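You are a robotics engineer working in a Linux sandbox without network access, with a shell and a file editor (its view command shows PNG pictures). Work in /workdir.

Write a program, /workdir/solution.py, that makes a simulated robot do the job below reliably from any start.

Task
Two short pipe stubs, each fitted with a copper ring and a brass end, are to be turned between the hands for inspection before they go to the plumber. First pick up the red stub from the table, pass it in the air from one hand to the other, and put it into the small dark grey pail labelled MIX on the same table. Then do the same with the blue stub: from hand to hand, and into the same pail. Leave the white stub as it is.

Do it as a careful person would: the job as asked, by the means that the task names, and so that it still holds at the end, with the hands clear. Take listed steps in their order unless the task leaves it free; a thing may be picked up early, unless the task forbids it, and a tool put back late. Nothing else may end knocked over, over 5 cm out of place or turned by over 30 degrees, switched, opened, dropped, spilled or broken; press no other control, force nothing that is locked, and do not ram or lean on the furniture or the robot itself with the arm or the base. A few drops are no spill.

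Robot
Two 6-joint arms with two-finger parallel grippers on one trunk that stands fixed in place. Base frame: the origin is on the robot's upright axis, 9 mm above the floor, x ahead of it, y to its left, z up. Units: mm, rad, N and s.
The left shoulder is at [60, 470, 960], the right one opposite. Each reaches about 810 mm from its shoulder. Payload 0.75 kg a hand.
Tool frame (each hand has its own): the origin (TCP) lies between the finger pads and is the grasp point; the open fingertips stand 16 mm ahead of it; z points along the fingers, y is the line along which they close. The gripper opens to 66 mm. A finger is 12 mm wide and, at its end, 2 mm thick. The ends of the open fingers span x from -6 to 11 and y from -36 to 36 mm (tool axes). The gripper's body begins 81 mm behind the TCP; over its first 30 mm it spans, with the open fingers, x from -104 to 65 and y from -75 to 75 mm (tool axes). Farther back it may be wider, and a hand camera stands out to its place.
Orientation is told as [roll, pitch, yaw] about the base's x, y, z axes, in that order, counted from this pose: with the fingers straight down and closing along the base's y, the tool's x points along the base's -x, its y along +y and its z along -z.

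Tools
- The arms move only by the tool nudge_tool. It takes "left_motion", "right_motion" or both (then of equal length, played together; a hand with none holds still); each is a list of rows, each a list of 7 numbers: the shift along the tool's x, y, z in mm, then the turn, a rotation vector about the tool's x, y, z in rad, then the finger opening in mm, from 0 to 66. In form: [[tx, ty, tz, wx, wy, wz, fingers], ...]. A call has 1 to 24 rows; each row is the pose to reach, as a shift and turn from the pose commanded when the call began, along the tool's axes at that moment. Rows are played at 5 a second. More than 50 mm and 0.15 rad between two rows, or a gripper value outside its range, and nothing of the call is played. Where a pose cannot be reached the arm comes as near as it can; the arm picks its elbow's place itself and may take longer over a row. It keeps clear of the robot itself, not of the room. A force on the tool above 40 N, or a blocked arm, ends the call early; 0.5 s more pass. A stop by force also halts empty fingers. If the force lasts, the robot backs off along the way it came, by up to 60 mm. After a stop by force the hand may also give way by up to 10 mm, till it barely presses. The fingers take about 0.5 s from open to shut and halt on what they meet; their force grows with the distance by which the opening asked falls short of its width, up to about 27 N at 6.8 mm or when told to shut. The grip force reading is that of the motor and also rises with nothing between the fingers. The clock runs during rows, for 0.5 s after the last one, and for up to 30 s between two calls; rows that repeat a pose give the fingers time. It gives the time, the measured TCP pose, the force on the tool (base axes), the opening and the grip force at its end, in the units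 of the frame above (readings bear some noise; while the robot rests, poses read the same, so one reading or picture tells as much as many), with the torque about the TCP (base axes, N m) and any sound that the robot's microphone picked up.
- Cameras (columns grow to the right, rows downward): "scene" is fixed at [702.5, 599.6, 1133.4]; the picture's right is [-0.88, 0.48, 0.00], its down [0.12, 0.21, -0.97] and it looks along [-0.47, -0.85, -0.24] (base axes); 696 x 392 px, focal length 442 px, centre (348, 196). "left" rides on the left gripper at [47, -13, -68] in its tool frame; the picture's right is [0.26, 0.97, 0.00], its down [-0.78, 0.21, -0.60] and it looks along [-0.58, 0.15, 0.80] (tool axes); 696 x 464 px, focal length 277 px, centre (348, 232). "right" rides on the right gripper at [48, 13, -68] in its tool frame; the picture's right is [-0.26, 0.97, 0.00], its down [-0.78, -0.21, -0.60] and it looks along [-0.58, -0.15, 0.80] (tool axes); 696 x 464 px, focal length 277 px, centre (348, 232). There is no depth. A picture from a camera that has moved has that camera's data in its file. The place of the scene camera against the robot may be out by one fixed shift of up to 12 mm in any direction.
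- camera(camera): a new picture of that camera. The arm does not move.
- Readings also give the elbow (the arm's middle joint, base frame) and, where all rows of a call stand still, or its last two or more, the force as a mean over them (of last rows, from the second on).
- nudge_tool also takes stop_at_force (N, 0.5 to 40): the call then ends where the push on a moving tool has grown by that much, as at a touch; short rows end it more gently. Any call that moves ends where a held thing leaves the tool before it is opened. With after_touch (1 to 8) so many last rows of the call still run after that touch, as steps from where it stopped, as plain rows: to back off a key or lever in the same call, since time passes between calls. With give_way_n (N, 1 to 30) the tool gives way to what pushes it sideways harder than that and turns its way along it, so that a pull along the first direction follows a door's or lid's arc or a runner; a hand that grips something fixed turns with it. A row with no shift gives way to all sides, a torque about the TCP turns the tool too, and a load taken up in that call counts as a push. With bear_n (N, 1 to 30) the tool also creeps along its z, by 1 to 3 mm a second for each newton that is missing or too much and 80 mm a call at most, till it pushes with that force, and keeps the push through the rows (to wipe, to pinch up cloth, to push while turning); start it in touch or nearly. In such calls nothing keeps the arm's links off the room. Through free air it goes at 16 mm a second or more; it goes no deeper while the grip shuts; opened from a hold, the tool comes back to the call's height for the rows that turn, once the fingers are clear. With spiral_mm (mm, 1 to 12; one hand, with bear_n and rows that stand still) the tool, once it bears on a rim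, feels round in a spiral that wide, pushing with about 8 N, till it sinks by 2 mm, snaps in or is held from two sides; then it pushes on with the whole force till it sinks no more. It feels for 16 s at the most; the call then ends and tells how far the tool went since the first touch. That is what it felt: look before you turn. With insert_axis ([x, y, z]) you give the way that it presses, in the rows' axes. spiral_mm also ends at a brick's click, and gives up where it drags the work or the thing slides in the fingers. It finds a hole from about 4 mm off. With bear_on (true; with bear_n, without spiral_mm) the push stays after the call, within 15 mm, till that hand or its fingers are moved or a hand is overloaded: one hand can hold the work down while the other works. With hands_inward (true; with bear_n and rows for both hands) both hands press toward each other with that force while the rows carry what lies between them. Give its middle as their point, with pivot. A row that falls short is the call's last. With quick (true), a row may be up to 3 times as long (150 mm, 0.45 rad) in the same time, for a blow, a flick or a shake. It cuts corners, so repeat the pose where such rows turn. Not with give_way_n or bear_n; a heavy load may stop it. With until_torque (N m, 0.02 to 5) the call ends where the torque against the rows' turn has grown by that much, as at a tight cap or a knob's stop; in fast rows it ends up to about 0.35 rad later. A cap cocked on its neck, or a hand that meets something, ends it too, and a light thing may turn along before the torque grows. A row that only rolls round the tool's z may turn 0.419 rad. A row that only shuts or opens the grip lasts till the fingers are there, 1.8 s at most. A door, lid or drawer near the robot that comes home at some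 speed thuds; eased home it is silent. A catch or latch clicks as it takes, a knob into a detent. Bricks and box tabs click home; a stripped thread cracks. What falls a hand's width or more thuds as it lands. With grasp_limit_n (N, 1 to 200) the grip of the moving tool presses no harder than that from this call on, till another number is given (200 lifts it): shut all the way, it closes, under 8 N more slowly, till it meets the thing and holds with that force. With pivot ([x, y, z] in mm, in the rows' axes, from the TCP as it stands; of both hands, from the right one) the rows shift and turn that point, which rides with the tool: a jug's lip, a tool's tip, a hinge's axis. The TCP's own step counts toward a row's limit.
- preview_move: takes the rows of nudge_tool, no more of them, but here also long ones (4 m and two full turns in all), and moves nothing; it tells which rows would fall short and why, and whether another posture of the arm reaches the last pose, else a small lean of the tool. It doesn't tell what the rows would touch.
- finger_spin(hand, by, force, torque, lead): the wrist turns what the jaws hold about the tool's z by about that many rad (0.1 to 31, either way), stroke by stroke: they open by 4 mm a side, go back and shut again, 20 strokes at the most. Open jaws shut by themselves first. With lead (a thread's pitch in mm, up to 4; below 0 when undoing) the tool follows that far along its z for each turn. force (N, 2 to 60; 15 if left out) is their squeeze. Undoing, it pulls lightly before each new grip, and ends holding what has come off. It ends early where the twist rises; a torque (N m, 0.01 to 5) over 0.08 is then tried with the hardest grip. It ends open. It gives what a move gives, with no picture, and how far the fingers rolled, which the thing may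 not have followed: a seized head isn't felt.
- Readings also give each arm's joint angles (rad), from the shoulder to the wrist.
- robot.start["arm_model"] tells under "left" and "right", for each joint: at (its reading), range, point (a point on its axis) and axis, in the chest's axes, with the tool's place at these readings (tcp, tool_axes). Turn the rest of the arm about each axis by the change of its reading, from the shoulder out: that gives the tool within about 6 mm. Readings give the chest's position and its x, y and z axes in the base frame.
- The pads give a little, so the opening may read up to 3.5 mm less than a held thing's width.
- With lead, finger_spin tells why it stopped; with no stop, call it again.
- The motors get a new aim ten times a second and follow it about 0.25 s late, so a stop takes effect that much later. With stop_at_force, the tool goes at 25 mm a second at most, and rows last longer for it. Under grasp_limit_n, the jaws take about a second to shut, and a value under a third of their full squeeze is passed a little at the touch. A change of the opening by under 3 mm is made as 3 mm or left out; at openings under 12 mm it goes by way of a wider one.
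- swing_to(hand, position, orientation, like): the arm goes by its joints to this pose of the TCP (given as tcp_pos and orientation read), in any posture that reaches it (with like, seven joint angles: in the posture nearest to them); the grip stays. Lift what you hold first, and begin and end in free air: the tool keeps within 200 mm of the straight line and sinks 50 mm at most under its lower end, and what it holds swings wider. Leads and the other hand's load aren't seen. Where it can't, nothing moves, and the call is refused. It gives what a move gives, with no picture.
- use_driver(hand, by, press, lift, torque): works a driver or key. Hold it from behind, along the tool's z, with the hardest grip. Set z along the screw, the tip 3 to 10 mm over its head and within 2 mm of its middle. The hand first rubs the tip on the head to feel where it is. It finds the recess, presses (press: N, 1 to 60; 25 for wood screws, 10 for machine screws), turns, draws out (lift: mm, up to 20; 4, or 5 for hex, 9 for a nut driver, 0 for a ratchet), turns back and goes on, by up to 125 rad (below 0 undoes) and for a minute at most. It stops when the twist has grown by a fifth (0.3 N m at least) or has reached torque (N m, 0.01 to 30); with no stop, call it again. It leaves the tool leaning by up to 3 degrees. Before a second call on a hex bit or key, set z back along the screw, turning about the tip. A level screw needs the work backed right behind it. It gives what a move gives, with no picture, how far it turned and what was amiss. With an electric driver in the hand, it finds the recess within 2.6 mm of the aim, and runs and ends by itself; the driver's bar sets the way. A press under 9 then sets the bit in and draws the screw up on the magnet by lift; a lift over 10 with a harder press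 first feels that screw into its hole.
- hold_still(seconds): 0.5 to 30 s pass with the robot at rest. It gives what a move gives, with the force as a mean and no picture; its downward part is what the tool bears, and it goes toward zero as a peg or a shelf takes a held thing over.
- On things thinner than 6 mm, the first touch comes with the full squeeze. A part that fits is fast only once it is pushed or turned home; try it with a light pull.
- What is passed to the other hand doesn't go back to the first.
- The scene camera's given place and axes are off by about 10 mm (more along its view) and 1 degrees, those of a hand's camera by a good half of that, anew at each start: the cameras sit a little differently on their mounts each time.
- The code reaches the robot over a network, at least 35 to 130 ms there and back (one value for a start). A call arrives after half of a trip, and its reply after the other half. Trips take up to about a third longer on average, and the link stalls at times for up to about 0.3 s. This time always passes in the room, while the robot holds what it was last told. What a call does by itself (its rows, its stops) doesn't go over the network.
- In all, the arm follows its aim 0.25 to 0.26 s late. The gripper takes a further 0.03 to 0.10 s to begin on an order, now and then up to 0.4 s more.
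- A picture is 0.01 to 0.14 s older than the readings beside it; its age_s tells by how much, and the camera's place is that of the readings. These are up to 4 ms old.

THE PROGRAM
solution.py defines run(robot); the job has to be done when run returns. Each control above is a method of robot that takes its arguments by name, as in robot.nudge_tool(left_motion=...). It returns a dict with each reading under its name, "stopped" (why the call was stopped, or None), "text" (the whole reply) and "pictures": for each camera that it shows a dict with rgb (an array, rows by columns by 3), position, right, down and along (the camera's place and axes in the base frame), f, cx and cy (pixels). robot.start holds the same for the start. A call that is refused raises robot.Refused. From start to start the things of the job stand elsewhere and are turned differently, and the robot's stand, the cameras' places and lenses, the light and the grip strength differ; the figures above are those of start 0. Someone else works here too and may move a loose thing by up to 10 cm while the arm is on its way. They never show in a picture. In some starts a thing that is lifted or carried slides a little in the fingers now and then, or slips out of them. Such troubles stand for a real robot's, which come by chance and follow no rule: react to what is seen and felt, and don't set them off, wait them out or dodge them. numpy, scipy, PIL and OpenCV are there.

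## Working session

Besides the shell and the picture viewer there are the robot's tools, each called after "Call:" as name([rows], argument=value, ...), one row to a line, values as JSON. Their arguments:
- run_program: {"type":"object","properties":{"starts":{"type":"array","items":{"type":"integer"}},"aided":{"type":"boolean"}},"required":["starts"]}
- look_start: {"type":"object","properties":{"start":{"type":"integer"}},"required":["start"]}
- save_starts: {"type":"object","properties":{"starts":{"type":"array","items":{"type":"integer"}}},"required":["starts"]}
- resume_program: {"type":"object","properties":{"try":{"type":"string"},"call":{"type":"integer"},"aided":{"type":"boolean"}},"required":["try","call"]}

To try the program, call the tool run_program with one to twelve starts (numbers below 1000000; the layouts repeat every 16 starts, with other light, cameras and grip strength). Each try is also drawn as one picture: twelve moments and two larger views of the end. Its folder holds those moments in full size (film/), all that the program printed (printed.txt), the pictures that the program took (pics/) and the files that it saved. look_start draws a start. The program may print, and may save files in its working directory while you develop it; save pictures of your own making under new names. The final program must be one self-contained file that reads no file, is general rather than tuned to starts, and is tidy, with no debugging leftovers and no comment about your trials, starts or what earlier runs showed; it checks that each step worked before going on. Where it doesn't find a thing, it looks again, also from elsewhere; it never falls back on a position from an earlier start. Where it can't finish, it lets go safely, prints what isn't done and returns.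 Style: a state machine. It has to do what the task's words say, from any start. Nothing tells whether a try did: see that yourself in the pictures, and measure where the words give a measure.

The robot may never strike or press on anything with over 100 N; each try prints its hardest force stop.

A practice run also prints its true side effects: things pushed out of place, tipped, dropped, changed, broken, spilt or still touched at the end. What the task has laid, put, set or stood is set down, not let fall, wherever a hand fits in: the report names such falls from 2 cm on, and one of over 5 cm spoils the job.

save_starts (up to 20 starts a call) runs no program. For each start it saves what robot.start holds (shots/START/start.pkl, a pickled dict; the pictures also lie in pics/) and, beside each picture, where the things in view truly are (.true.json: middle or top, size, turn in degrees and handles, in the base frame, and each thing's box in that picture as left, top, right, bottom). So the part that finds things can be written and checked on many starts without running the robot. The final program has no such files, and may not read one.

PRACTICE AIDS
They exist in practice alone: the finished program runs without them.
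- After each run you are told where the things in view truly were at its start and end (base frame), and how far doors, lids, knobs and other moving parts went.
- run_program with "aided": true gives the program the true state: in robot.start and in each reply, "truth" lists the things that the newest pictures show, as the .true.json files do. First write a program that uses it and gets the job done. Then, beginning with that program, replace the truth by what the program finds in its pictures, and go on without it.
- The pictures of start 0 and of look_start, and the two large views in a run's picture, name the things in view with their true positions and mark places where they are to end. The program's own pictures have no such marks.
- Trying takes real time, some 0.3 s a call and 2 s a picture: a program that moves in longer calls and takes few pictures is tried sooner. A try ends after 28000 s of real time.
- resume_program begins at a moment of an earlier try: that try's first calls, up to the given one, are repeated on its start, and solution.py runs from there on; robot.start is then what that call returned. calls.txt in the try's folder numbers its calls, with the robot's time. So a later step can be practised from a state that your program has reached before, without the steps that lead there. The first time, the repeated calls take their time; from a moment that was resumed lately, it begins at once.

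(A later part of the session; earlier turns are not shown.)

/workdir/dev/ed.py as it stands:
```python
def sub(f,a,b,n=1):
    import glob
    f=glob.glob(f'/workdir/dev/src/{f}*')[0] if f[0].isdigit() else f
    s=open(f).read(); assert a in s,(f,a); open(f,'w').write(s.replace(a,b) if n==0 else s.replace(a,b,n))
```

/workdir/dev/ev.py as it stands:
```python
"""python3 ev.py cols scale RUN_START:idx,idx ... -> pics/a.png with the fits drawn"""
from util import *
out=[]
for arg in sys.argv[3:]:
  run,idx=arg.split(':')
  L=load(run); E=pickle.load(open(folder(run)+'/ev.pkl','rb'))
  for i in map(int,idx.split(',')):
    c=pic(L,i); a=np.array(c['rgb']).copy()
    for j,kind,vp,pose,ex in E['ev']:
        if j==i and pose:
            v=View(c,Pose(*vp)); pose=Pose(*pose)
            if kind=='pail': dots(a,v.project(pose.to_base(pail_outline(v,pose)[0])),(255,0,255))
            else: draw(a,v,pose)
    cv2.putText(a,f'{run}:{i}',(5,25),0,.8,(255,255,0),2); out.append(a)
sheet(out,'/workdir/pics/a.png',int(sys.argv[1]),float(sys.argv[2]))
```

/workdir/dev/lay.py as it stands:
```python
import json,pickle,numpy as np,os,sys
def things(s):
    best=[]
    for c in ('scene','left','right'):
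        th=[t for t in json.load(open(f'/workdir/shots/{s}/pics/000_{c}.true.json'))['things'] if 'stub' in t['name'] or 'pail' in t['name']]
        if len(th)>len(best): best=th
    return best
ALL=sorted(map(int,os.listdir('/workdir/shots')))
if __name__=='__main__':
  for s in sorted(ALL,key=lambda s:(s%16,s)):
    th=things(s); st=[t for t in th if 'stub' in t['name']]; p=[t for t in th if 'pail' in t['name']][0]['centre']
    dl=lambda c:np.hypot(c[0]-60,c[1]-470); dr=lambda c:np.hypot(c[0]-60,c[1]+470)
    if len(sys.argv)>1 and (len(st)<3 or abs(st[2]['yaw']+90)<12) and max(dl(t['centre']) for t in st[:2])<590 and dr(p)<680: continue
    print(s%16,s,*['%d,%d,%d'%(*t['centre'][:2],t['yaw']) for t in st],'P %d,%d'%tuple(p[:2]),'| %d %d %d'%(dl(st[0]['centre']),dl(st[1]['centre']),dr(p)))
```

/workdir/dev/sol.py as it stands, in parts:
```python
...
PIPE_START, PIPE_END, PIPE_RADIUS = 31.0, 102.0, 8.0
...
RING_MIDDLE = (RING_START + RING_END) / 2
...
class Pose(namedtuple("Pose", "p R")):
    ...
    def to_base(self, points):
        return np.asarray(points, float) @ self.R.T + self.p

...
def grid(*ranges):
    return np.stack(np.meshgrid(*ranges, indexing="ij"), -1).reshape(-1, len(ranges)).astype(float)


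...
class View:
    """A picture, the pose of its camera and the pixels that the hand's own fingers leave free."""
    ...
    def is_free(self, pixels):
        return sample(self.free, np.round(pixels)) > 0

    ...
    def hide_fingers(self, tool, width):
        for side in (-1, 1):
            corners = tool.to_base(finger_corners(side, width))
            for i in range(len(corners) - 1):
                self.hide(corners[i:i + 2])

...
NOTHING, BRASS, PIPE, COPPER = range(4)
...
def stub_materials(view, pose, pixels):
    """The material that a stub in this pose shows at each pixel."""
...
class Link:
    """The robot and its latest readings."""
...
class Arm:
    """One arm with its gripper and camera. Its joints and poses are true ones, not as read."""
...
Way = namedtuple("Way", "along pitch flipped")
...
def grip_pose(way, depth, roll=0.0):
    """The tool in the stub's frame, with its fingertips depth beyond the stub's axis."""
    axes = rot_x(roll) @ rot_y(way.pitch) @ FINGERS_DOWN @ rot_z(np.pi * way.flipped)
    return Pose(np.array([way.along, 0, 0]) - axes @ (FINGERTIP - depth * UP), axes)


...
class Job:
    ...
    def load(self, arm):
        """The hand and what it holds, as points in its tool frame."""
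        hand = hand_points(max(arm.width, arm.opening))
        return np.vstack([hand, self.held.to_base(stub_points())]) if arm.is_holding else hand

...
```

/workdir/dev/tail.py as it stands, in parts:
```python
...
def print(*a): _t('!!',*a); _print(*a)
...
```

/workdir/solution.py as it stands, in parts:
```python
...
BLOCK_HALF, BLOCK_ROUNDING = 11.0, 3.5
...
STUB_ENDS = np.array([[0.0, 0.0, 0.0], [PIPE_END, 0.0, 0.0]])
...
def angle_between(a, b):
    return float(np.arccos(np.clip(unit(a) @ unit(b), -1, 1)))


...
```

```bash
cd /workdir && sed -n 1340,1840p solution.py
```

```text
def plan_putting_back(arm, table, held, next_arm):
    """Poses that put a held stub on the table, handy for the arm that takes it next."""
    axis = FINGERS_DOWN @ held.R[:, 0]
    resting = UP if axis[2] > 0.75 else unit(axis * [1, 1, 0])
    square = turn(unit(np.cross(axis, resting)) * angle_between(axis, resting)) @ FINGERS_DOWN
    load = np.vstack([held.to_base(stub_points()), hand_points(TAKING_OPENING)])
    options = []
    for x, y, spin in grid(range(-140, 101, 20), range(-150, 151, 30), degrees(0, 330, 30)):
        spot, axes = np.r_[WORK_AREA + [x, y], table.level], rot_z(spin) @ square
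        lowest = np.r_[(axes @ held.to_base(PIPE_MIDDLE))[:2], (load @ axes[2]).min()]
        pose = Pose(spot - lowest, axes)
        above = pose.shifted((PAIL_HEIGHT + RIM_CLEARANCE) * UP)
        toward = next_arm.shoulder - spot
        unhandy = 3 * angle_between(axes @ held.R[:, 0], toward) ** 2 + np.linalg.norm(toward) / 25
        options.append((unhandy + arm.strain(pose) + arm.strain(above), Placing(above, pose)))

    def complete(placing):
        points = placing.down.to_base(load)
        gap = min(table.pail_gap(points) - 10, table.room_gap(points), table.stubs_gap(points))
        margin = table.edge_gap((placing.down @ held).to_base(STUB_ENDS))
        return crowding(gap, 3, 25) + crowding(margin, 0, 30), placing

    return cheapest(options, complete).plan


def plan_rise(arm, table, load):
    """The pose above the pail's height to which a hand that is low among the things rises."""
    start = arm.pose
    outward = unit((start.p - arm.shoulder) * [1, 1, 0])
    options = []
    for x, y, lean in grid(np.arange(-2, 3) / 5, np.arange(-2, 3) / 5, (0, 0.15, 0.3)):
        top = Pose(start.p, turn(lean * np.cross(outward, UP)) @ start.R)
        top = top.shifted(-table.headroom(top.to_base(load)) * np.array([x, y, 1]))
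        options.append((0.5 * arm.strain(top) + 10 * (x ** 2 + y ** 2) + 4 * lean, top))

    def complete(top):
        points = np.vstack([between(start, top, t).to_base(load) for t in (0.2, 0.4, 0.6, 0.8)])
        gap = min(table.pail_gap(points, hollow=True), table.room_gap(points))
        return 3 * crowding(gap, -40, 20), top

    return cheapest(options, complete).plan


def plan_route(arm, table, load, goal, other):
    """Postures by which the arm gets to the goal above the things and clear of the other hand."""
    start, end = arm.joints, arm.joints_for(goal)
    if end is None:
        return None
    other_hand = other.pose.to_base(hand_points(other.width))

    def raised(joints, height):
        lift = np.array([0, -1.3, 0.6, 0, 0.7, 0]) / 560
        return [np.clip(joints + height * lift, JOINT_LOW, JOINT_HIGH)] if height else []

    def gap_at(joints):
        points = arm.pose_at(joints).to_base(load)
        return min(table.headroom(points) + RIM_CLEARANCE, 0.6 * cloud_gap(other_hand, points))

    at_ends = min(gap_at(start), gap_at(end))

    def complete(route):
        corners = [start, *route]
        gap = min(gap_at(q) for a, b in zip(corners, corners[1:]) for q in arm.arc(a, b))
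        return crowding(gap, min(6, at_ends - 8), min(RIM_CLEARANCE, at_ends)), route

    return cheapest([((up + down) / 80, raised(start, up) + raised(end, down) + [end])
                     for up, down in itertools.product((0, 40, 90, 160), repeat=2)], complete).plan


# ---------------------------------------------------------------- the job

# Tilt, bank and spin of the hand in degrees: views from many sides tell the joints' offsets.
SURVEY_VIEWS = ((30, 15, -100), (12, -12, -35), (36, -15, 30), (18, 15, 100))
SEARCH_PLACES = WORK_AREA + [[0, 0], [0, 150], [-40, -150], [160, 60], [140, -100], [-100, 60]]
MOST_SETBACKS = 10


class State(enum.Enum):
    SURVEY = enum.auto()
    LOCATE = enum.auto()
    CHOOSE = enum.auto()
    APPROACH = enum.auto()
    PICK_UP = enum.auto()
    PRESENT = enum.auto()
    TAKE = enum.auto()
    HAND_OFF = enum.auto()
    CARRY = enum.auto()
    SET_DOWN = enum.auto()
    CONFIRM = enum.auto()
    REGRIP = enum.auto()
    RECOVER = enum.auto()
    GIVE_UP = enum.auto()
    FINISH = enum.auto()
    END = enum.auto()


class Job:
    """The state machine. Each state is the method of its name, which gives the next state."""

    def __init__(self, robot):
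        self.link = Link(robot)
        self.giver, self.taker = self.arms = [Arm(self.link, name) for name in HANDS]
        self.table = Table(USUAL_LEVEL)
        self.waiting = ["red", "blue"]
        self.pail_alarms = []
        self.begin_stub()

    def begin_stub(self):
        self.passed = False
        self.held = self.grip = self.end_grip = self.handover = self.placing = None
        self.ways_tried = []
        self.setbacks = 0

    def run(self):
        state = State.SURVEY
        while state is not State.END:
            try:
                state = getattr(self, state.name.lower())()
            except Trouble as trouble:
                print(f"{state.name}: {trouble}")
                self.setbacks += 1
                state = {State.GIVE_UP: State.FINISH, State.FINISH: State.END}.get(
                    state, State.RECOVER if self.setbacks < MOST_SETBACKS else State.GIVE_UP)
        for colour in self.waiting:
            print(f"Not done: the {colour} stub hasn't been passed on and put into the pail.")

    @property
    def colour(self):
        return self.waiting[0]

    @property
    def carrier(self):
        return self.taker if self.passed else self.giver

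    @property
    def more_to_come(self):
        return len(self.waiting) > 1

    def partner(self, arm):
        return self.giver if arm is self.taker else self.taker

    # ------------------------------------------------------------ moves

    def load(self, arm):
        """The hand and what it holds, as points in its tool frame."""
        hand = hand_points(max(arm.width, arm.opening))
        return np.vstack([hand, self.held.to_base(stub_points())]) if arm.is_holding else hand

    def is_low(self, arm):
        return self.table.headroom(arm.pose.to_base(self.load(arm))) < -RIM_CLEARANCE / 2

    def rise(self, arm):
        top = plan_rise(arm, self.table, self.load(arm))
        if not top:
            raise Trouble(f"there is no way up for the {arm.name} hand")
        arm.slide_to(top)

    def travel(self, arm, goal):
        if self.is_low(arm):
            self.rise(arm)
        route = goal and plan_route(arm, self.table, self.load(arm), goal, self.partner(arm))
        if not route:
            raise Trouble(f"there is no clear way for the {arm.name} hand")
        arm.swing_through(route)

    def park(self, arm):
        rest = arm.pose_at(WATCHING_POSTURE)
        if np.linalg.norm(arm.pose.p - rest.p) > 40:
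            self.travel(arm, rest)

    def let_go(self, arm, opening):
        """Opens the fingers so far and draws the hand away."""
        arm.set_opening(opening)
        if self.is_low(arm):
            self.rise(arm)
        else:
            retreats = [arm.pose.advanced(-back) for back in (STAND_OFF, 50, 35, 0)]
            arm.slide_to(min(retreats, key=lambda pose: arm.joints_for(pose) is None))
        arm.opening = WIDE_OPEN

    def put_back(self, arm):
        self.park(self.partner(arm))
        far_arm = max(self.arms, key=lambda one: np.linalg.norm(one.shoulder - self.table.pail.p))
        placing = plan_putting_back(arm, self.table, self.held, arm if self.passed else far_arm)
        if not placing:
            raise Trouble(f"there is no room to put the {self.colour} stub down")
        self.travel(arm, placing.above)
        arm.slide_to(placing.down)
        self.table.stubs[self.colour] = placing.down @ self.held
        self.let_go(arm, TAKING_OPENING)

    # ------------------------------------------------------------ looks

    def views_of(self, places):
        """Views of these places on the table, by one hand and then, if that is empty, the other."""
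        for arm in [self.carrier] if self.carrier.is_holding else self.arms:
            self.park(self.partner(arm))
            for place in places:
                target = np.r_[place, self.table.level + 20]
                lookout = plan_lookout(arm, self.table, self.load(arm), target)
                if lookout:
                    self.travel(arm, lookout)
                    yield self.check_hold(arm) if arm.is_holding else arm.look()

    def note_stubs(self, view):
        """Updates the stubs that a view shows on the table; gives the pose of the one in turn."""
        table, in_turn = self.table, None
        for colour in (*self.waiting[self.carrier.is_holding:], "white"):
            known = table.stubs.get(colour)
            seen = find_lying_stub(view, colour, table.level, 6, known)
            if colour == self.colour and self.held:
                seen = max(seen, find_standing_stub(view, colour, table.level),
                           key=lambda sighting: sighting.merit if sighting else 0)
            if not seen or seen.doubt > 5:
                continue
            if colour == self.colour:
                in_turn = seen.pose
            if colour == self.colour or not known or stray(known, seen.pose) > 12 + 3 * seen.doubt:
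                table.stubs[colour] = settled(seen.pose, RING_END, table.level + BLOCK_HALF)
        return in_turn

    def stub_at_fingers(self, view, stub):
        seen = find_held_stub(view, self.colour, stub @ self.grip.tool, self.grip.tool.inverse(), 3)
        return seen and seen.pose

    def stub_in_pail(self, view):
        foot = self.placing.down.to_base(free_end(self.held)) if self.placing else self.table.pail.p
        return find_stub_in_pail(view, self.colour, self.table.pail, foot)

    def pail_in(self, view):
        """The middle of the pail's foot, if a view shows the pail well."""
        seen = find_pail(view, self.table.pail.p, 120, 3, 0.02)
        if seen and seen.doubt < 5:
            return np.r_[seen.pose.to_base(PAIL_HEIGHT * UP)[:2], self.table.level]
        return None

    def note_pail(self, view):
        foot = self.pail_in(view)
        if foot is not None:
            self.table.move_pail(foot)
        return foot is not None

    def watch_pail(self, slack=12):
        """Has the parked hand make sure that the pail is where it was; tells whether it saw it."""
        busy = self.carrier
        view = self.partner(busy).look()
        view.hide(busy.pose.to_base(HAND_BODY))
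        view.hide_fingers(busy.pose, busy.width)
        foot = self.pail_in(view)
        if foot is None:
            return False
        if np.linalg.norm(foot - [self.table.pail.p, *self.pail_alarms], axis=1).min() > slack:
            self.pail_alarms.append(foot)
            self.table.move_pail(foot)
            raise Trouble("the pail is no longer where it was")
        return True

    def check_hold(self, arm):
        """Makes sure that the arm holds the stub and sees how it sits; gives the view past it."""
        if not arm.is_holding:
            raise Trouble(f"the {self.colour} stub isn't in the {arm.name} hand")
        view = arm.look()
        seen = find_held_stub(view, self.colour, arm.pose, self.held, 0)
        if seen:
            self.held = arm.pose.inverse() @ seen.pose
        view.hide((arm.pose @ self.held).to_base(stub_points()))
        return view

    # ------------------------------------------------------------ states

    def survey(self):
        """Looks at the table from several sides, which also calibrates cameras and joints."""
        table = self.table
        target = np.r_[SEARCH_PLACES[self.setbacks % len(SEARCH_PLACES)], table.level]
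        shots = {arm: [arm.shoot()] for arm in self.arms}
        self.giver.swing_through([WATCHING_POSTURE])
        for arm in (self.taker, self.giver):
            poses = [facing(arm, target, *angles, np.array([-45, 0, 280]))
                     for angles in np.radians(SURVEY_VIEWS) * [1, arm.mirror, arm.mirror]]
            postures = [arm.joints_for(pose) for pose in poses if arm.strain(pose) < np.inf]
            for posture in (*postures, WATCHING_POSTURE):
                arm.swing_through([posture])
                shots[arm].append(arm.shoot())
            arm.adjust_camera(shots[arm], table.level)
        for level_doubt, lean_doubt in ((25, 0.08), (10, 0.03)):
            observations = [seen for arm in self.arms for shot in shots[arm]
                            for seen in observe(arm, *shot, table.level, level_doubt, lean_doubt)]
            if sum(seen.name == "pail" for seen in observations) < 2:
                raise Trouble("the pail isn't to be seen")
            table.level, things = calibrate(self.arms, observations)
        table.pail, table.stubs = things.pop("pail"), things
        table.map_top([arm.view_of(*shot, arm.width) for arm in self.arms for shot in shots[arm]])
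        return State.LOCATE

    def locate(self):
        """Looks from place to place until it has seen the pail and, unless it is held, the stub."""
        table, holding = self.table, self.carrier.is_holding
        last = table.stubs.pop(self.colour, None)
        places = [table.pail.p[:2]] + ([last.to_base(PIPE_MIDDLE)[:2]] if last else [])
        pail_seen = False
        for view in self.views_of([*places, *SEARCH_PLACES]):
            if not pail_seen:
                pail_seen = self.note_pail(view)
                if pail_seen and self.held and not holding and self.stub_in_pail(view):
                    return State.CONFIRM if self.passed else State.GIVE_UP
            self.note_stubs(view)
            if pail_seen and holding:
                return State.CARRY if self.passed else State.PRESENT
            if pail_seen and self.colour in table.stubs:
                return State.CHOOSE
        raise Trouble(f"the {self.colour + ' stub' if pail_seen else 'pail'} isn't to be seen")

    def choose(self):
        """Settles how to grip the stub and, unless it has been passed on, which hand does."""
        table = self.table

        def pick(arm, ways):
            ways = [(cost + 2 * self.ways_tried[:-1].count(way), way)
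                    for cost, way in ways + ways_to_shift()]
            return plan_pick(arm, table, self.colour, ways)

        def whole_pass(giver):
            picking = pick(giver, ways_to_pass_on())
            if not picking.plan:
                return picking
            taking = plan_taking(self.partner(giver), table, self.more_to_come)
            return picking.cost + min(taking.cost, 4 * DETOUR), (giver, picking.plan, taking.plan)

        if self.passed:
            self.grip = pick(self.taker, ways_to_place(self.taker, table, self.more_to_come)).plan
        else:
            givers = [(0, self.giver), (2 * DETOUR if self.held else 5, self.taker)]
            plan = cheapest(givers, whole_pass).plan
            giver, self.grip, self.end_grip = plan or (self.giver, None, None)
            self.giver, self.taker = giver, self.partner(giver)
        if not self.grip:
            raise Trouble(f"the {self.colour} stub can't be gripped where it is")
        self.ways_tried.append(self.grip.way)
        return State.APPROACH

    def approach(self):
        """Comes down on the stub in steps, looking at it and its surroundings before each."""
        arm, table, grip = self.carrier, self.table, self.grip
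        stub = table.stubs[self.colour]
        planned = stub @ grip.tool
        cost = approach_cost(table, self.colour, planned, grip)
        self.park(self.partner(arm))
        self.travel(arm, planned.advanced(-grip.approach))
        arm.opening = grip.opening
        for back, slack in ((STAND_OFF, 20), (30, 15), (0, 10)):
            seen = self.note_stubs(view := arm.look()) or self.stub_at_fingers(view, stub)
            if not seen or stray(settled(seen, grip.way.along), stub) > slack:
                raise Trouble(f"the {self.colour} stub is no longer where it was")
            self.watch_pail()
            if approach_cost(table, self.colour, planned, grip) > cost + 2:
                raise Trouble("another stub has come in the way")
            stub = settled(seen, grip.way.along)
            arm.slide_to((stub @ grip.tool).advanced(-back), within=None if back else 2)
        table.stubs[self.colour] = stub
        return State.PICK_UP

    def pick_up(self):
        """Sees that the stub is between the fingers, grips it and lifts it."""
        arm, stub = self.carrier, self.table.stubs[self.colour]
        seen = self.stub_at_fingers(arm.look(), stub)
        if not seen or stray(settled(seen, self.grip.way.along), stub) > 8:
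            raise Trouble(f"the {self.colour} stub isn't between the fingers")
        arm.set_opening(0)
        self.held = pinched(arm.pose.inverse() @ settled(seen, self.grip.way.along))
        if not arm.is_holding:
            raise Trouble(f"the fingers missed the {self.colour} stub")
        self.rise(arm)
        del self.table.stubs[self.colour]
        return State.CARRY if self.passed else State.PRESENT

    def present(self):
        """Holds the stub up with its open end toward the other hand."""
        self.park(self.taker)
        self.check_hold(self.giver)
        self.watch_pail()
        end_grip = self.end_grip or plan_taking(self.taker, self.table, self.more_to_come).plan
        self.handover = end_grip and plan_handover(self.giver, self.taker, self.table,
                                                   self.held, end_grip)
        if not self.handover:
            return State.REGRIP
        self.travel(self.giver, self.handover.giving)
        self.check_hold(self.giver)
        return State.TAKE

    def take(self):
        """Brings the second hand onto the open end in steps, looking before each, and grips."""
        arm, stub = self.taker, self.giver.pose @ self.held
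        self.travel(arm, self.taking_pose(stub).advanced(-STAND_OFF))
        arm.opening = TAKING_OPENING
        for back, doubt in ((35, 12), (0, 4), (0, 3)):
            giving = stub @ self.held.inverse()
            seen = find_held_stub(arm.look(), self.colour, giving, self.held, doubt)
            if not seen or not self.giver.is_holding:
                raise Trouble(f"the {self.colour} stub isn't where it should be handed over")
            stub = seen.pose
            arm.slide_to(self.taking_pose(stub).advanced(-back), within=None if back else 1.5)
        arm.set_opening(0)
        if not arm.is_holding:
            raise Trouble(f"the second hand missed the {self.colour} stub")
        return State.HAND_OFF

    def taking_pose(self, stub):
        pose = stub @ self.handover.taking
        giving_hand = self.giver.pose.to_base(hand_points(TAKING_OPENING))
        if cloud_gap(giving_hand, pose.to_base(hand_points(TAKING_OPENING))) < 6:
            raise Trouble("the hands would touch")
        return pose

    def hand_off(self):
        """The first hand lets go and draws back."""
        self.passed, self.held = True, self.handover.taking.inverse()
        self.let_go(self.giver, TAKING_OPENING)
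        return State.CARRY

    def carry(self):
        """Takes the stub to above the pail, and checks both there."""
        arm, table = self.taker, self.table
        self.park(self.giver)
        self.check_hold(arm)
        for _ in range(3):
            held, pail = self.held, table.pail
            placing = plan_placing(arm, table, held, self.more_to_come).plan
            if not placing:
                return State.REGRIP
            self.travel(arm, placing.above)
            if not any([self.note_pail(self.check_hold(arm)), self.watch_pail()]):
                raise Trouble("the pail isn't under the hand")
            shift = table.pail.p - pail.p + placing.down.R @ (free_end(held) - free_end(self.held))
            self.placing = Placing(*(pose.shifted(shift) for pose in placing))
            if (stray(held, self.held) < 8 and np.linalg.norm(shift) < 15
                    and (np.linalg.norm(shift) < 3 or arm.strain(self.placing.down) < np.inf)):
                return State.SET_DOWN
        raise Trouble("the stub or the pail doesn't stay where it is seen")

    def set_down(self):
        """Stands the stub on the pail's floor, lets go and draws the hand out."""
        arm, (above, down) = self.taker, self.placing
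        arm.slide_to(above)
        arm.slide_to(between(above, down, 0.35), within=6)
        self.watch_pail(slack=25)
        held = self.held
        self.check_hold(arm)
        if stray(held, self.held) > 12:
            raise Trouble(f"the {self.colour} stub has slid in the fingers")
        arm.slide_to(down.shifted(down.R @ (free_end(held) - free_end(self.held))), within=10)
        arm.set_opening(PLACING_OPENING)
        arm.slide_to(above)
        arm.opening = WIDE_OPEN
        return State.CONFIRM

    def confirm(self):
        """Looks into the pail for the stub."""
        table = self.table
        for view in self.views_of([table.pail.p[:2]]):
            stub = self.note_pail(view) and self.stub_in_pail(view)
            if stub:
                table.stubs[self.waiting.pop(0)] = stub
                self.begin_stub()
                return State.LOCATE if self.waiting else State.FINISH
        raise Trouble(f"the {self.colour} stub doesn't show in the pail")

    def regrip(self):
        """Lays down a stub that can't go on as it is held, so that it can be taken afresh."""
        self.put_back(self.carrier)
        raise Trouble(f"the {self.colour} stub needs another grip")

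    def recover(self):
        """Frees the empty hands and goes on from wherever the stub is now."""
        if not self.table.pail:
            return State.SURVEY
        if self.taker.is_holding and not self.passed:
            return State.HAND_OFF
        self.end_grip = None
        for arm in (self.partner(self.carrier), self.carrier):
            if not arm.is_holding and arm.opening < WIDE_OPEN:
                self.let_go(arm, max(arm.opening, PLACING_OPENING))
        return State.LOCATE

    def give_up(self):
        """Puts a stub that is still held back on the table."""
        if self.carrier.is_holding:
            self.put_back(self.carrier)
        return State.FINISH

    def finish(self):
        """Takes both hands clear of the table."""
        for arm in self.arms:
            self.park(arm)
        return State.END


def run(robot):
    Job(robot).run()
```

```bash
cd /workdir/dev && ls src && cat build.sh && cat tr.sh around.sh && ls /workdir | head -50
```

```text
00_head.py
10_geom.py
20_view.py
30_stub.py
35_pail.py
40_arm.py
45_calib.py
50_plan.py
55_choose.py
60_job.py
#!/bin/bash
cd /workdir; cat dev/src/[0-9]*.py > dev/sol.py
if [ "$1" = final ]; then cp dev/sol.py solution.py; else cat dev/sol.py dev/tail.py > solution.py; fi
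python3 -c "import solution"; rm -rf __pycache__
#!/bin/bash
# tr.sh RUN_START from to  (call numbers)
f=$(ls -d /workdir/runs/$(printf %03d ${1%_*})_*start${1#*_})/trace.txt
awk -v a=${2:-0} -v b=${3:-9999} '/^# /{n=$2} n>=a && n<=b' $f | sed -E "s/\.0([],])/\1/g; s/np.float64//g; s/ +/ /g; s/[()']//g; s/ 0\.[0-9]s$//; s/, / /g" | grep -v "None$" | cut -c1-260
#!/bin/bash
# around.sh RUN_START before after
bash /workdir/dev/tr.sh $1 | grep -B${2:-8} -A${3:-0} '^!!' | sed -E 's/mixi/M/; s/pipe //g; s/find_//' | cut -c1-170
dev
pics
runs
shots
solution.py
start0
summ.py
```

```bash
cd /workdir/dev && tail -c 200 src/50_plan.py | cat -A | tail -4; head -3 src/55_choose.py | cat -A; head -3 src/60_job.py | cat -A; bash around.sh 18_102 12 0 | head -150
```

```text
$
    def stubs_gap(self, points, but=None):$
        gaps = [stub_gap(stub, points) for colour, stub in self.stubs.items() if colour != but]$
        return functools.reduce(np.minimum, gaps, 1000.0)$
# ---------------------------------------------------------------- choosing poses$
$
Choice = namedtuple("Choice", "cost plan")$
# ---------------------------------------------------------------- the job$
$
# Tilt, bank and spin of the hand in degrees: views from many sides tell the joints' offsets.$
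 held_stub [459.6 -42.8 961.3] ax [ 30.7 -63.7 70.7] m0.96 d0.6 pad [42.3 0.4 3.5] -> [43.2 -0.4 3.6] pitch 1 -> 1
# 47 right 6 t 88.9 F [2 0.3 5.4] w 19.0 44.0 
 slide_to [474.  -77.8 997.1] err [ 0.2 0.1 -1.3] [0.  0.2 0.2]
# 48 cam right [[456 -39 954] 119 67 M [448 -244 823] -13 0 [422 -15 771] -111 2 [346 -153 771] -132 2]
 held_stub [459.5 -40.9 959.3] ax [ 30.9 -63.8 70.5] m0.95 d0.3 pad [42.3 0.4 3.5] -> [45. -0.1 4.1] pitch 1 -> 0
# 49 right 3 t 90.3 F [2.9 -0.9 6.1] w 19.0 44.0 
 slide_to [474.  -75.9 995. ] err [-0.5 -0.5 -0.9] [0.1 0.1 0.3]
# 50 right 2 t 91.5 F [-3.5 -4.3 3.6] w 19.0 16.0 
== HAND_OFF
# 51 left 2 t 92.6 F [6.4 -14.3 -3.2] w 44.0 16.0 
# 52 left 9 t 95.0 F [8.8 -17 -1.8] w 44.0 16.0 
 slide_to [ 394.2 -15.2 1011.1] err [-0.6 -0.1 3.3] [-0.  -0.4 0.4]
!! inject A
# 53 left 15 t 98.5 F [5.7 -9.4 5.6] w 65.9 16.0 
# 54 right 2 t 99.7 F [-5.3 -4.6 2.4] w 65.9 39.9 [heard: thud]
# 55 right 2 t 100.8 F [-11 -6.5 1.2] w 65.9 0.0 
== CARRY
!! CARRY: the red stub isnt in the right hand
--
# 103 left 16 t 203.1 F [0.3 -0.3 -8.4] w 21.1 65.7 
 slide_to [380.2 -50.7 933.9] err [-0.5 0.8 -8.2] [-0.5 -0.5 -0.4]
== PRESENT
# 104 cam left [[450 -243 775] -27 90 M [448 -244 823] -13 0 [390 -13 914] -106 1 [346 -153 771] -132 2]
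 held_stub [390.6 -13.4 916.5] ax [27.5 96.1 1.5] m0.98 d0.3 pad [-1.1 0. 2.6] -> [-0.2 -0. 1.7] pitch 30 -> 32
# 105 cam right [[450 -243 775] -27 90 M [448 -244 823] -13 0 [390 -13 914] -106 1 [346 -153 771] -132 2]
 pail [ 449.9 -242. 891.4] m0.95 d0.7
 plan_handover [460.  -27.7 934.7] [ -0.  -25.9 96.6] [ 72.6 70.6 106.1 67.5 94.3 -113.4] [ 63.4 50.3 109.  55.  118.8 -105.1]
# 106 left 24 t 209.2 F [9.6 -9 -3.2] w 21.1 65.7 
# 107 left 1 t 210.0 F [12.3 -10.5 -2.4] w 21.1 65.7 
# 108 cam left [[450 -243 775] -27 90 M [448 -244 823] -13 0 [462 -37 972] 95 73 [346 -153 771] -132 2]
 held_stub [461.8 -37.5 976.6] ax [ 0.8 -24.9 96.8] m0.94 d0.3 pad [-0.2 -0. 1.7] -> [-0.3 -0. 2.1] pitch 32 -> 33
!! inject B
# 109 left 2 t 211.4 F [9.1 -8.3 -3.7] w 40.0 65.7 [heard: thud]
# 110 left 2 t 212.6 F [18.9 -17.6 -1.3] w 0.0 65.7 
== TAKE
# 111 right 14 t 215.9 F [-19.8 -12.2 -9.4] w 0.0 65.7 
# 112 cam right [[450 -243 775] -27 90 M [448 -244 823] -13 0 [461 -108 771] 90 1 [346 -153 771] -132 2]
!! TAKE: the blue stub isnt where it should be handed over
--
# 125 cam right [[450 -243 775] -27 90 M [448 -244 823] -13 0 [461 -108 771] 90 1 [346 -153 771] -132 2]
 pail [ 450.7 -242.8 891.1] m0.93 d0.7
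# 126 left 6 t 243.2 F [-13 14.7 5.9] w 46.1 65.7 
 slide_to [462.7 -39.  807.4] err [-0.2 -0.2 -0.2] [-0.2 0.2 0.2]
# 127 cam left [[450 -243 775] -27 90 M [448 -244 823] -13 0 [461 -108 771] 90 1 [346 -153 771] -132 2]
 lying_stub blue [ 463.8 -110.8 774.9] ax [ 1.4 -100. -0.6] m0.94 d0.7
# 128 cam right [[450 -243 775] -27 90 M [448 -244 823] -13 0 [461 -108 771] 90 1 [346 -153 771] -132 2]
 pail [ 450.5 -242.8 891.2] m0.93 d0.7
# 129 left 5 t 245.3 F [-16 16.3 4.8] w 46.1 65.7 
 slide_to [463.1 -60.  784.2] err [ 0.1 -0.6 -0.8] [ 0.  0.2 -0. ]
== PICK_UP
# 130 cam left [[450 -243 775] -27 90 M [448 -244 823] -13 0 [461 -108 771] 90 1 [346 -153 771] -132 2]
!! PICK_UP: the blue stub isnt between the fingers
--
# 140 cam right [[450 -243 775] -27 90 M [448 -244 823] -13 0 [461 -108 771] 90 1 [346 -153 771] -132 2]
 pail [ 450.2 -243.4 890. ] m0.93 d0.7
# 141 left 6 t 266.9 F [-5.2 6.3 3.4] w 46.1 65.7 
 slide_to [462.9 -39.5 806.2] err [ 0.2 -1.2 0.4] [-0.3 -0.  0.1]
# 142 cam left [[450 -243 775] -27 90 M [448 -244 823] -13 0 [461 -108 771] 90 1 [346 -153 771] -132 2]
 lying_stub blue [ 464.1 -110.3 775.1] ax [ 1.4 -100. -0.6] m0.89 d0.7
# 143 cam right [[450 -243 775] -27 90 M [448 -244 823] -13 0 [461 -108 771] 90 1 [346 -153 771] -132 2]
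 pail [ 449.9 -243.4 890.4] m0.93 d0.7
# 144 left 5 t 268.8 F [-14.5 15 5] w 46.1 65.7 
 slide_to [463.4 -59.5 784.4] err [0.5 0.3 0.9] [-0.  0.3 0.1]
== PICK_UP
# 145 cam left [[450 -243 775] -27 90 M [448 -244 823] -13 0 [461 -108 771] 90 1 [346 -153 771] -132 2]
!! PICK_UP: the blue stub isnt between the fingers
--
# 155 cam right [[450 -243 775] -27 90 M [448 -244 823] -13 0 [461 -108 771] 90 1 [346 -153 771] -132 2]
 pail [ 450.2 -243.3 890.1] m0.93 d0.7
# 156 left 6 t 290.3 F [-14.1 14.7 5.3] w 46.1 65.7 
 slide_to [462.8 -39.7 806.7] err [-0.4 0.  -0.5] [-0.  0.5 0.1]
# 157 cam left [[450 -243 775] -27 90 M [448 -244 823] -13 0 [461 -108 771] 90 1 [346 -153 771] -132 2]
 lying_stub blue [ 463.7 -111.3 775.5] ax [ 1.2 -100. -0.4] m0.85 d0.7
# 158 cam right [[450 -243 775] -27 90 M [448 -244 823] -13 0 [461 -108 771] 90 1 [346 -153 771] -132 2]
 pail [ 450.1 -243.3 890.3] m0.93 d0.7
# 159 left 5 t 292.2 F [-7.8 6.8 6.5] w 46.1 65.7 
 slide_to [463.1 -60.5 784.7] err [ 0.8 -1.1 0.4] [-0.1 -0.1 -0. ]
== PICK_UP
# 160 cam left [[450 -243 775] -27 90 M [448 -244 823] -13 0 [461 -108 771] 90 1 [346 -153 771] -132 2]
!! PICK_UP: the blue stub isnt between the fingers
```

```bash
cd /workdir/dev && bash tr.sh 18_102 113 131 | cut -c1-220 | grep -v "^# .* cam right" | head -50; python3 ev.py 2 1 18_102:127 18_102:130
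```

```text
# 113 right 2 t 217.4 F [-15.2 -9.1 -6.6] w 0.0 43.5 
# 114 right 10 t 219.9 F [1 2.3 -7.9] w 0.0 43.5 
 slide_to [ 467.3 -135.5 1135.7] err [ 2.3 0.2 -6.4] [-0.5 -0.1 0.4]
# 115 left 2 t 221.1 F [-2.8 1.5 -7.5] w 30.0 43.5 
# 116 left 9 t 223.4 F [9.2 -10.1 -4.8] w 30.0 43.5 
 slide_to [461.3 29.7 994.3] err [0.5 0.8 2.3] [-0.  -0.1 0.2]
== LOCATE
# 117 right 14 t 226.8 F [7.1 8.3 9.7] w 30.0 65.7 
# 118 left 21 t 231.5 F [1 -1.1 -5.5] w 65.9 65.7 
# 119 cam left [pipe [450 -243 775] -27 90 mixi [448 -244 823] -13 0 pipe [461 -108 771] 90 1 pipe [346 -153 771] -132 2]
 find_pail [ 449.1 -242.4 889.8] m0.97 d0.4
 find_lying_stub blue [ 463.1 -108.4 775.5] ax [ 1. -100. -1.9] m0.95 d3.2
 find_lying_stub white [ 346.9 -156.1 769.1] ax [66.8 74.3 -5. ] m0.86 d2.0
== CHOOSE
 plan_pick left 2.3 0 -45  [ 4.4 0.  -4.4] 46
 plan_placing right 0.1 [ -9. -27. 4.] [ -0. -0. 100.] [ 63.2 51.5 149.9 -31.5 137.  229.8]
== APPROACH
# 120 left 22 t 237.2 F [-12.5 8.9 2.6] w 65.9 65.7 
# 121 cam left [pipe [450 -243 775] -27 90 mixi [448 -244 823] -13 0 pipe [461 -108 771] 90 1 pipe [346 -153 771] -132 2]
 find_lying_stub blue [ 464.8 -108.6 776.9] ax [ 1.3 -100. -1.5] m0.84 d2.8
 find_lying_stub white [ 348.2 -160.8 771.3] ax [66.6 74.5 -1. ] m0.81 d4.6
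 find_pail [ 450.4 -242.8 891.2] m0.93 d0.7
# 123 left 14 t 241.0 F [-13.9 12.6 4.5] w 46.1 65.7 
 slide_to [463.5 -10.  837.7] err [ 0.7 -3.  1.8] [-0.2 -0.2 0.4]
# 124 cam left [pipe [450 -243 775] -27 90 mixi [448 -244 823] -13 0 pipe [461 -108 771] 90 1 pipe [346 -153 771] -132 2]
 find_lying_stub blue [ 463.8 -110.3 775.9] ax [ 1.5 -100. -1.2] m0.84 d1.1
 find_lying_stub white [ 351.3 -149.8 775.8] ax [64.7 76.3 0.5] m0.62 d2.3
 find_pail [ 450.7 -242.8 891.1] m0.93 d0.7
# 126 left 6 t 243.2 F [-13 14.7 5.9] w 46.1 65.7 
 slide_to [462.7 -39.  807.4] err [-0.2 -0.2 -0.2] [-0.2 0.2 0.2]
# 127 cam left [pipe [450 -243 775] -27 90 mixi [448 -244 823] -13 0 pipe [461 -108 771] 90 1 pipe [346 -153 771] -132 2]
 find_lying_stub blue [ 463.8 -110.8 774.9] ax [ 1.4 -100. -0.6] m0.94 d0.7
 find_pail [ 450.5 -242.8 891.2] m0.93 d0.7
# 129 left 5 t 245.3 F [-16 16.3 4.8] w 46.1 65.7 
 slide_to [463.1 -60.  784.2] err [ 0.1 -0.6 -0.8] [ 0.  0.2 -0. ]
== PICK_UP
# 130 cam left [pipe [450 -243 775] -27 90 mixi [448 -244 823] -13 0 pipe [461 -108 771] 90 1 pipe [346 -153 771] -132 2]
!! PICK_UP: the blue stub isnt between the fingers
== RECOVER
# 131 left 2 t 246.5 F [-17.7 16.6 5.5] w 46.1 65.7 
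```

View /workdir/pics/a.png

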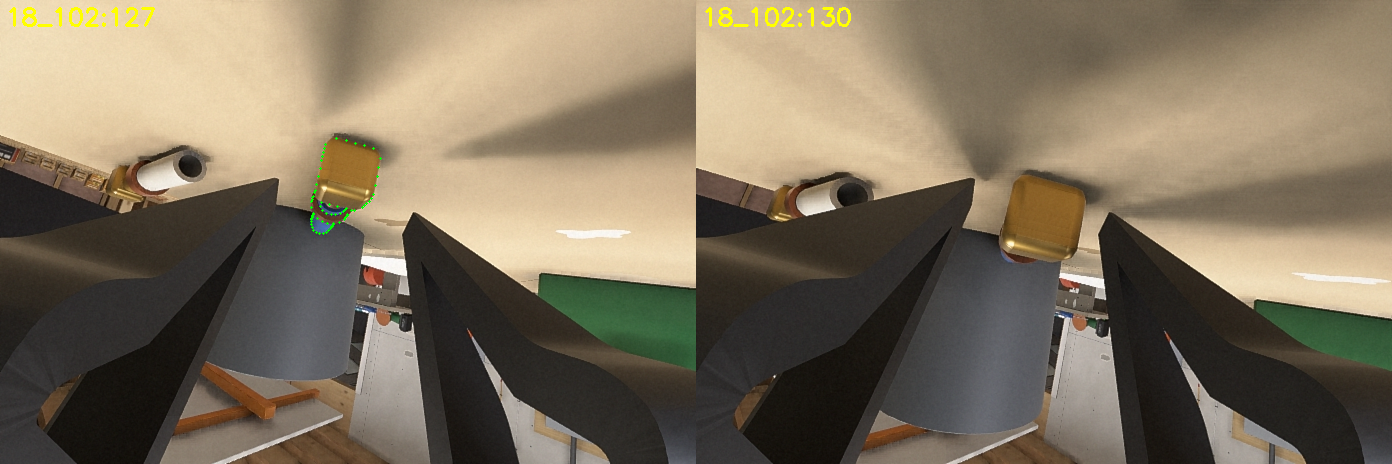

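```bash
cd /workdir/dev && cat > t30.py <<'E'
import pickle, numpy as np
from sol import *
st = pickle.load(open('/workdir/shots/0/start.pkl','rb'))
class R: start=st
link=Link(R)
arm=Arm(link,'left')
pic=st['pictures']['left']
px=grid(np.arange(0,696,2),np.arange(0,464,2))
for along in (0,RING_MIDDLE,PIPE_END-35,PIPE_END-15):
  for fl in (False,True):
    out=[]
    for p in range(-60,61,15):
        tool=grip_pose(Way(along,np.radians(p),fl),6)
        v=View(pic,tool@arm.mount); v.hide_fingers(tool,21)
        m=stub_materials(v,Pose(np.zeros(3),np.eye(3)),px)
        fr=v.is_free(px)
        eye=tool.to_base(arm.mount.p)
        out.append(f"{p}:{4*int(((m==PIPE)&fr).sum())}({eye[0]:.0f},{eye[2]:.0f})")
    print(along,fl,' '.join(out))
E
python3 t30.py; grep -h "plan_pick" /workdir/runs/01[2-8]*/trace.txt | awk '{print $1,$4,$5,$6}' | sed 's/\[.*//' | sort | uniq -c | sort -rn | head -30
```

```text
     34 plan_pick   
     22 plan_pick 0, -15, '',
     15 plan_pick 0, 0, '',
     10 plan_pick 0, 15, '',
      7 plan_pick 42.25, 0, '',
      5 plan_pick 0, 30, '',
      4 plan_pick 0, -30, '',
      3 plan_pick 0, -45, '',
      2 plan_pick 0, 15, 'flip',
      1 plan_pick 87.0, 45, 'flip',
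      1 plan_pick 87.0, 30, 'flip',
      1 plan_pick 87.0, 15, 'flip',
      1 plan_pick 87.0, 0, 'flip',
      1 plan_pick 42.25, 30, 'flip',
      1 plan_pick 42.25, 30, '',
      1 plan_pick 42.25, 15, 'flip',
      1 plan_pick 42.25, 15, '',
      1 plan_pick 42.25, 0, 'flip',
      1 plan_pick 42.25, -15, 'flip',Traceback (most recent call last):
  File "/workdir/dev/t30.py", line 16, in <module>
    fr=v.is_free(px)
  File "/workdir/dev/sol.py", line 187, in is_free
    return sample(self.free, np.round(pixels)) > 0
           ~~~~~~^^^^^^^^^^^^^^^^^^^^^^^^^^^^^
  File "/workdir/dev/sol.py", line 142, in sample
    values = cv2.remap(image, table, None, cv2.INTER_LINEAR, borderMode=cv2.BORDER_REPLICATE)
cv2.error: OpenCV(4.12.0) /io/opencv/modules/imgproc/src/imgwarp.cpp:1713: error: (-215:Assertion failed) dst.cols < SHRT_MAX && dst.rows < SHRT_MAX && src.cols < SHRT_MAX && src.rows < SHRT_MAX in function 'remap'
```

```bash
cd /workdir/dev && sed -i 's/fr=v.is_free(px)/fr=v.free[px[:,1].astype(int),px[:,0].astype(int)]>0/' t30.py && echo 'print(len(hand_points(46)))' >> t30.py && python3 t30.py; grep -l "plan_pick.* 0, -45, ''" /workdir/runs/*/trace.txt;  grep -l "plan_pick.* 0, -30, ''" /workdir/runs/*/trace.txt
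```

```text
0 False -60:0(-91,1) -45:140(-87,25) -30:744(-78,46) -15:1472(-63,65) 0:2548(-44,79) 15:4300(-22,88) 30:6132(1,91) 45:6804(25,87) 60:8164(46,78)
0 True -60:3288(-46,78) -45:3140(-25,87) -30:2792(-1,91) -15:2604(22,88) 0:3252(44,79) 15:5200(63,65) 30:10864(78,46) 45:30412(87,25) 60:62904(91,1)
42.25 False -60:0(-48,1) -45:660(-45,25) -30:2016(-36,46) -15:3448(-21,65) 0:5036(-2,79) 15:6804(20,88) 30:8864(43,91) 45:11016(67,87) 60:13188(89,78)
42.25 True -60:5616(-4,78) -45:7964(18,87) -30:10348(41,91) -15:11516(65,88) 0:12880(86,79) 15:14856(105,65) 30:18692(120,46) 45:21044(129,25) 60:8920(133,1)
67.0 False -60:0(-24,1) -45:1716(-20,25) -30:4548(-11,46) -15:6608(4,65) 0:8160(23,79) 15:9204(45,88) 30:9492(68,91) 45:9360(92,87) 60:9092(113,78)
67.0 True -60:7964(21,78) -45:9192(42,87) -30:9804(66,91) -15:9944(89,88) 0:9788(111,79) 15:9580(130,65) 30:8608(145,46) 45:6464(154,25) 60:3512(158,1)
87.0 False -60:60(-4,1) -45:5788(-0,25) -30:10432(9,46) -15:11092(24,65) 0:10648(43,79) 15:10424(65,88) 30:10028(88,91) 45:8452(112,87) 60:7240(133,78)
87.0 True -60:10940(41,78) -45:10200(62,87) -30:9040(86,91) -15:7872(109,88) 0:6972(131,79) 15:5952(150,65) 30:4824(165,46) 45:3488(174,25) 60:2528(178,1)
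908
/workdir/runs/018_start102/trace.txt
/workdir/runs/012_start105/trace.txt
/workdir/runs/016_start116/trace.txt
/workdir/runs/016_start500004/trace.txt
/workdir/runs/018_start102/trace.txt
```

```bash
cd /workdir/dev && python3 - <<'E'
from ed import sub
sub('55', '''    for cost, way in ways:
        most = 8 if way.along < BLOCK_HALF else 40
''', '''    for cost, way in ways:
        if hides_pipe(arm, way):
            continue
        most = 8 if way.along < BLOCK_HALF else 40
''')
sub('55', '''def facing(arm, target''', '''def hides_pipe(arm, way):
    """Whether the hand's camera would see the stub end-on, with the block before the pipe."""
    eye = grip_pose(way, 0).to_base(arm.mount.p)
    return angle_between(STUB_ENDS[1] - eye, STUB_ENDS[1]) < 0.175


def facing(arm, target''')
E
printf '\n\n' >> src/50_plan.py
bash build.sh final; cat >> t30.py <<'E'
for along in (0,RING_MIDDLE,PIPE_END-35,PIPE_END-15):
  for fl in (False,True):
    print(along,fl,[(p,round(angle_between(STUB_ENDS[1]-grip_pose(Way(along,np.radians(p),fl),0).to_base(arm.mount.p),STUB_ENDS[1]),3)) for p in range(-60,-29,15)])
E
python3 t30.py | tail -8; grep -n -B4 "^# ------" ../solution.py | grep -A4 -B1 choosing; cat mc2.py
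```

```text
0 False [(-60, 0.064), (-45, 0.16), (-30, 0.281)]
0 True [(-60, 0.489), (-45, 0.614), (-30, 0.738)]
42.25 False [(-60, 0.081), (-45, 0.204), (-30, 0.36)]
42.25 True [(-60, 0.633), (-45, 0.805), (-30, 0.986)]
67.0 False [(-60, 0.097), (-45, 0.242), (-30, 0.428)]
67.0 True [(-60, 0.757), (-45, 0.965), (-30, 1.185)]
87.0 False [(-60, 0.114), (-45, 0.285), (-30, 0.504)]
87.0 True [(-60, 0.888), (-45, 1.127), (-30, 1.375)]
1104-
1105:# ---------------------------------------------------------------- choosing poses
--
1415-    return cheapest([((up + down) / 80, raised(start, up) + raised(end, down) + [end])
1416-                     for up, down in itertools.product((0, 40, 90, 160), repeat=2)], complete).plan
1417-
from t9 import *
from lay import things,ALL
rng=np.random.default_rng(int(sys.argv[1])); (L,R),T0=world(0)
stands={}; lays={}
for s in ALL:
    th=things(s); st=[t for t in th if 'stub' in t['name']]; p=[t for t in th if 'pail' in t['name']][0]
    F=Pose(np.r_[st[2]['centre'][:2],0],rot_z(np.radians(st[2]['yaw']+90))); stands[(round(F.p[0]/4),round(F.p[1]/4))]=F
    lays[s%16]=[(F.to_local(t['centre'])*[1,1,0],np.radians(t['yaw']-st[2]['yaw']+90)) for t in (*st,p)]
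turned=[F for F in stands.values() if F.R[0,0]<.9]; straight=[F for F in stands.values() if F.R[0,0]>.9]
def make():
    while 1:
        k=rng.random(); F=(turned if k<.7 else straight); F=F[rng.integers(len(F))].shifted(np.r_[rng.normal(0,15,2),0]); lay=lays[rng.integers(16)]
        lev=rng.uniform(750,770); T=Table(lev); yaw=np.arctan2(F.R[1,0],F.R[0,0])
        for n,(c,y) in zip(('red','blue','white'),lay):
            c=F.to_base(c); y=y+yaw+(n!='white')*(rng.normal(0,.3)+np.pi*(rng.random()<.25)); T.stubs[n]=resting_pose(n,c[0]-45.5*np.cos(y),c[1]-45.5*np.sin(y),y,lev-.5)
        T.pail=Pose(F.to_base(lays[rng.integers(16)][3][0])+lev*UP,np.eye(3))
        d=lambda a,p:np.linalg.norm((a.shoulder-p)[:2])
        if max(d(L,T.stubs[c].to_base([45,0,0])) for c in('red','blue'))>700 or d(R,T.pail.p)>705: continue
        what=rng.choice(['-','-','pail','red','blue']); a=rng.uniform(0,7); m=rng.uniform(45,100)*np.array([np.cos(a),np.sin(a),0])
        if what=='pail': T.pail=T.pail.shifted(m)
        elif what!='-': T.stubs[what]=T.stubs[what].shifted(m)
        T.outline=F.to_base([[-97,-90,0],[500,-90,0],[500,900,0],[-97,900,0]])[:,None,:2].astype(np.float32)
        xs,ys=np.arange(150,800,10),np.arange(-400,600,10); c=F.to_local(grid(xs,ys,[0]))
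        g=np.minimum(corner_gap(abs(c[:,0]+27)-90,abs(c[:,1]-487)-135),corner_gap(abs(c[:,0]-340)-90,abs(c[:,1]-360)-160))
        T.clutter=(g.reshape(len(xs),len(ys)).T.astype(np.float32).copy(),np.array([150.,-400]))
        P={c:v.to_base(stub_points()) for c,v in T.stubs.items()}
        if T.edge_gap([T.pail.p])>55 and all(T.pail_gap(p)>12 and T.stubs_gap(p,but=c)>8 and T.edge_gap(p[::9])>5 and T.clutter_gap(p)>3 for c,p in P.items()): return T,what
if __name__=='__main__':
  t00=time.time(); it=0
  while time.time()-t00<float(sys.argv[2]):
    it+=1; T,what=make()
    j=Job.__new__(Job); j.giver,j.taker=j.arms=[L,R]; j.table=T; j.waiting=['red','blue']; out=[]; t0=time.time(); worst=0
    try:
      j.begin_stub(); n=0
      while j.waiting:
        for a in j.arms: setq(a,WATCHING_POSTURE)
        st=T.stubs[j.colour]; v=st.to_base([45,0,0])-L.shoulder; out.append('%s %d@%d'%(j.colour[0],np.hypot(*v[:2]),np.degrees(angle_between(st.R[:,0],v*[1,1,0]))))
        j.choose(); G,K,g=j.giver,j.taker,j.grip
        ac=approach_cost(T,j.colour,st@g.tool,g); out[-1]+=' %s %d/%d%s o%d c%.0f'%(G.name[0].upper(),g.way.along,np.degrees(g.way.pitch).round(),'F'*g.way.flipped,g.opening,ac)
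        assert plan_route(G,T,hand_points(66),(st@g.tool).advanced(-g.approach),K),'route1'
        j.held=held=g.tool.inverse(); load=np.vstack([hand_points(22),held.to_base(stub_points())]); setq(G,G.joints_for(st@g.tool)); top=plan_rise(G,T,load); assert top,'rise'
        G.line_to(top); setq(G,G.joints_for(top)); del T.stubs[j.colour]
        eg=j.end_grip; h=eg and plan_handover(G,K,T,held,eg)
        if not h:
            n+=1; assert n<3,'loop'; p=plan_putting_back(G,T,held,max(j.arms,key=lambda a:np.linalg.norm(a.shoulder-T.pail.p))); assert p,'noroom'; T.stubs[j.colour]=p.down@held; out.append('REGRIP'); worst=50; continue
        assert plan_route(G,T,load,h.giving,K),'route2'; setq(G,G.joints_for(h.giving))
        tp=h.giving@held@h.taking; assert plan_route(K,T,hand_points(66),tp.advanced(-70),G),'route3'; setq(K,K.joints_for(tp.advanced(-70))); K.line_to(tp); setq(K,K.joints_for(tp))
        G.line_to(h.giving.advanced(-70)); setq(G,G.joints_for(h.giving.advanced(-70))); assert plan_route(G,T,hand_points(66),G.pose_at(WATCHING_POSTURE),K),'route4'; setq(G,WATCHING_POSTURE)
        held=h.taking.inverse(); c,p=plan_placing(K,T,held,j.more_to_come); assert p,'placing'; load=np.vstack([hand_points(30),held.to_base(stub_points())])
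        assert plan_route(K,T,load,p.above,G),'route5'; setq(K,K.joints_for(p.above)); K.line_to(p.down)
        st=p.down@held; out.append('P%.0f'%c); worst=max(worst,c,ac*1.5)
        T.stubs[j.waiting.pop(0)]=Pose(st.to_base([-11,0,0])*[1,1,0]+(T.level+16)*UP,UPRIGHT); j.begin_stub()
    except (Trouble,AssertionError) as e: out.append('FAIL '+str(e)[:20]); worst=99
    if worst>20: print(it,what,T.pail.p[:2].round(),*out,sep=' | ',flush=True)
  print(it,'samples')
```

```bash
cd /workdir/dev && export OMP_NUM_THREADS=1 OPENBLAS_NUM_THREADS=1; (python3 mc2.py 41 420 > /tmp/m1.txt 2>&1 &  python3 mc2.py 42 420 > /tmp/m2.txt 2>&1; wait); cat /tmp/m1.txt /tmp/m2.txt | cut -c1-170
```

```text
28 | red | [ 463. -125.] | r 705@98 | FAIL the red stub can't b
68 | blue | [ 452. -187.] | r 696@114 R 0/30 o46 c9 | P34 | b 655@75 L 42/-15 o34 c0 | P0
68 samples
42 | pail | [625.  15.] | r 514@163 L 0/15 o46 c0 | P31 | b 530@3 L 0/0 o46 c0 | P28
56 | red | [ 411. -259.] | r 709@70 R 0/-15 o46 c0 | REGRIP | r 646@140 L 42/30F o46 c0 | P0 | b 607@100 L 0/15 o46 c0 | P0
66 | red | [ 413. -237.] | r 753@106 R 0/-15 o46 c0 | P38 | b 640@121 L 42/30 o40 c1 | P0
74 samples
```

```bash
cd /workdir && bash dev/build.sh final && cmp solution.py dev/sol.py && grep -n -i -E "open\(|truth|inject|debug|trace|TODO|pickle|import os" solution.py; awk 'length>100' solution.py | wc -l; tail -3 solution.py
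```

```text
0

def run(robot):
    Job(robot).run()
```

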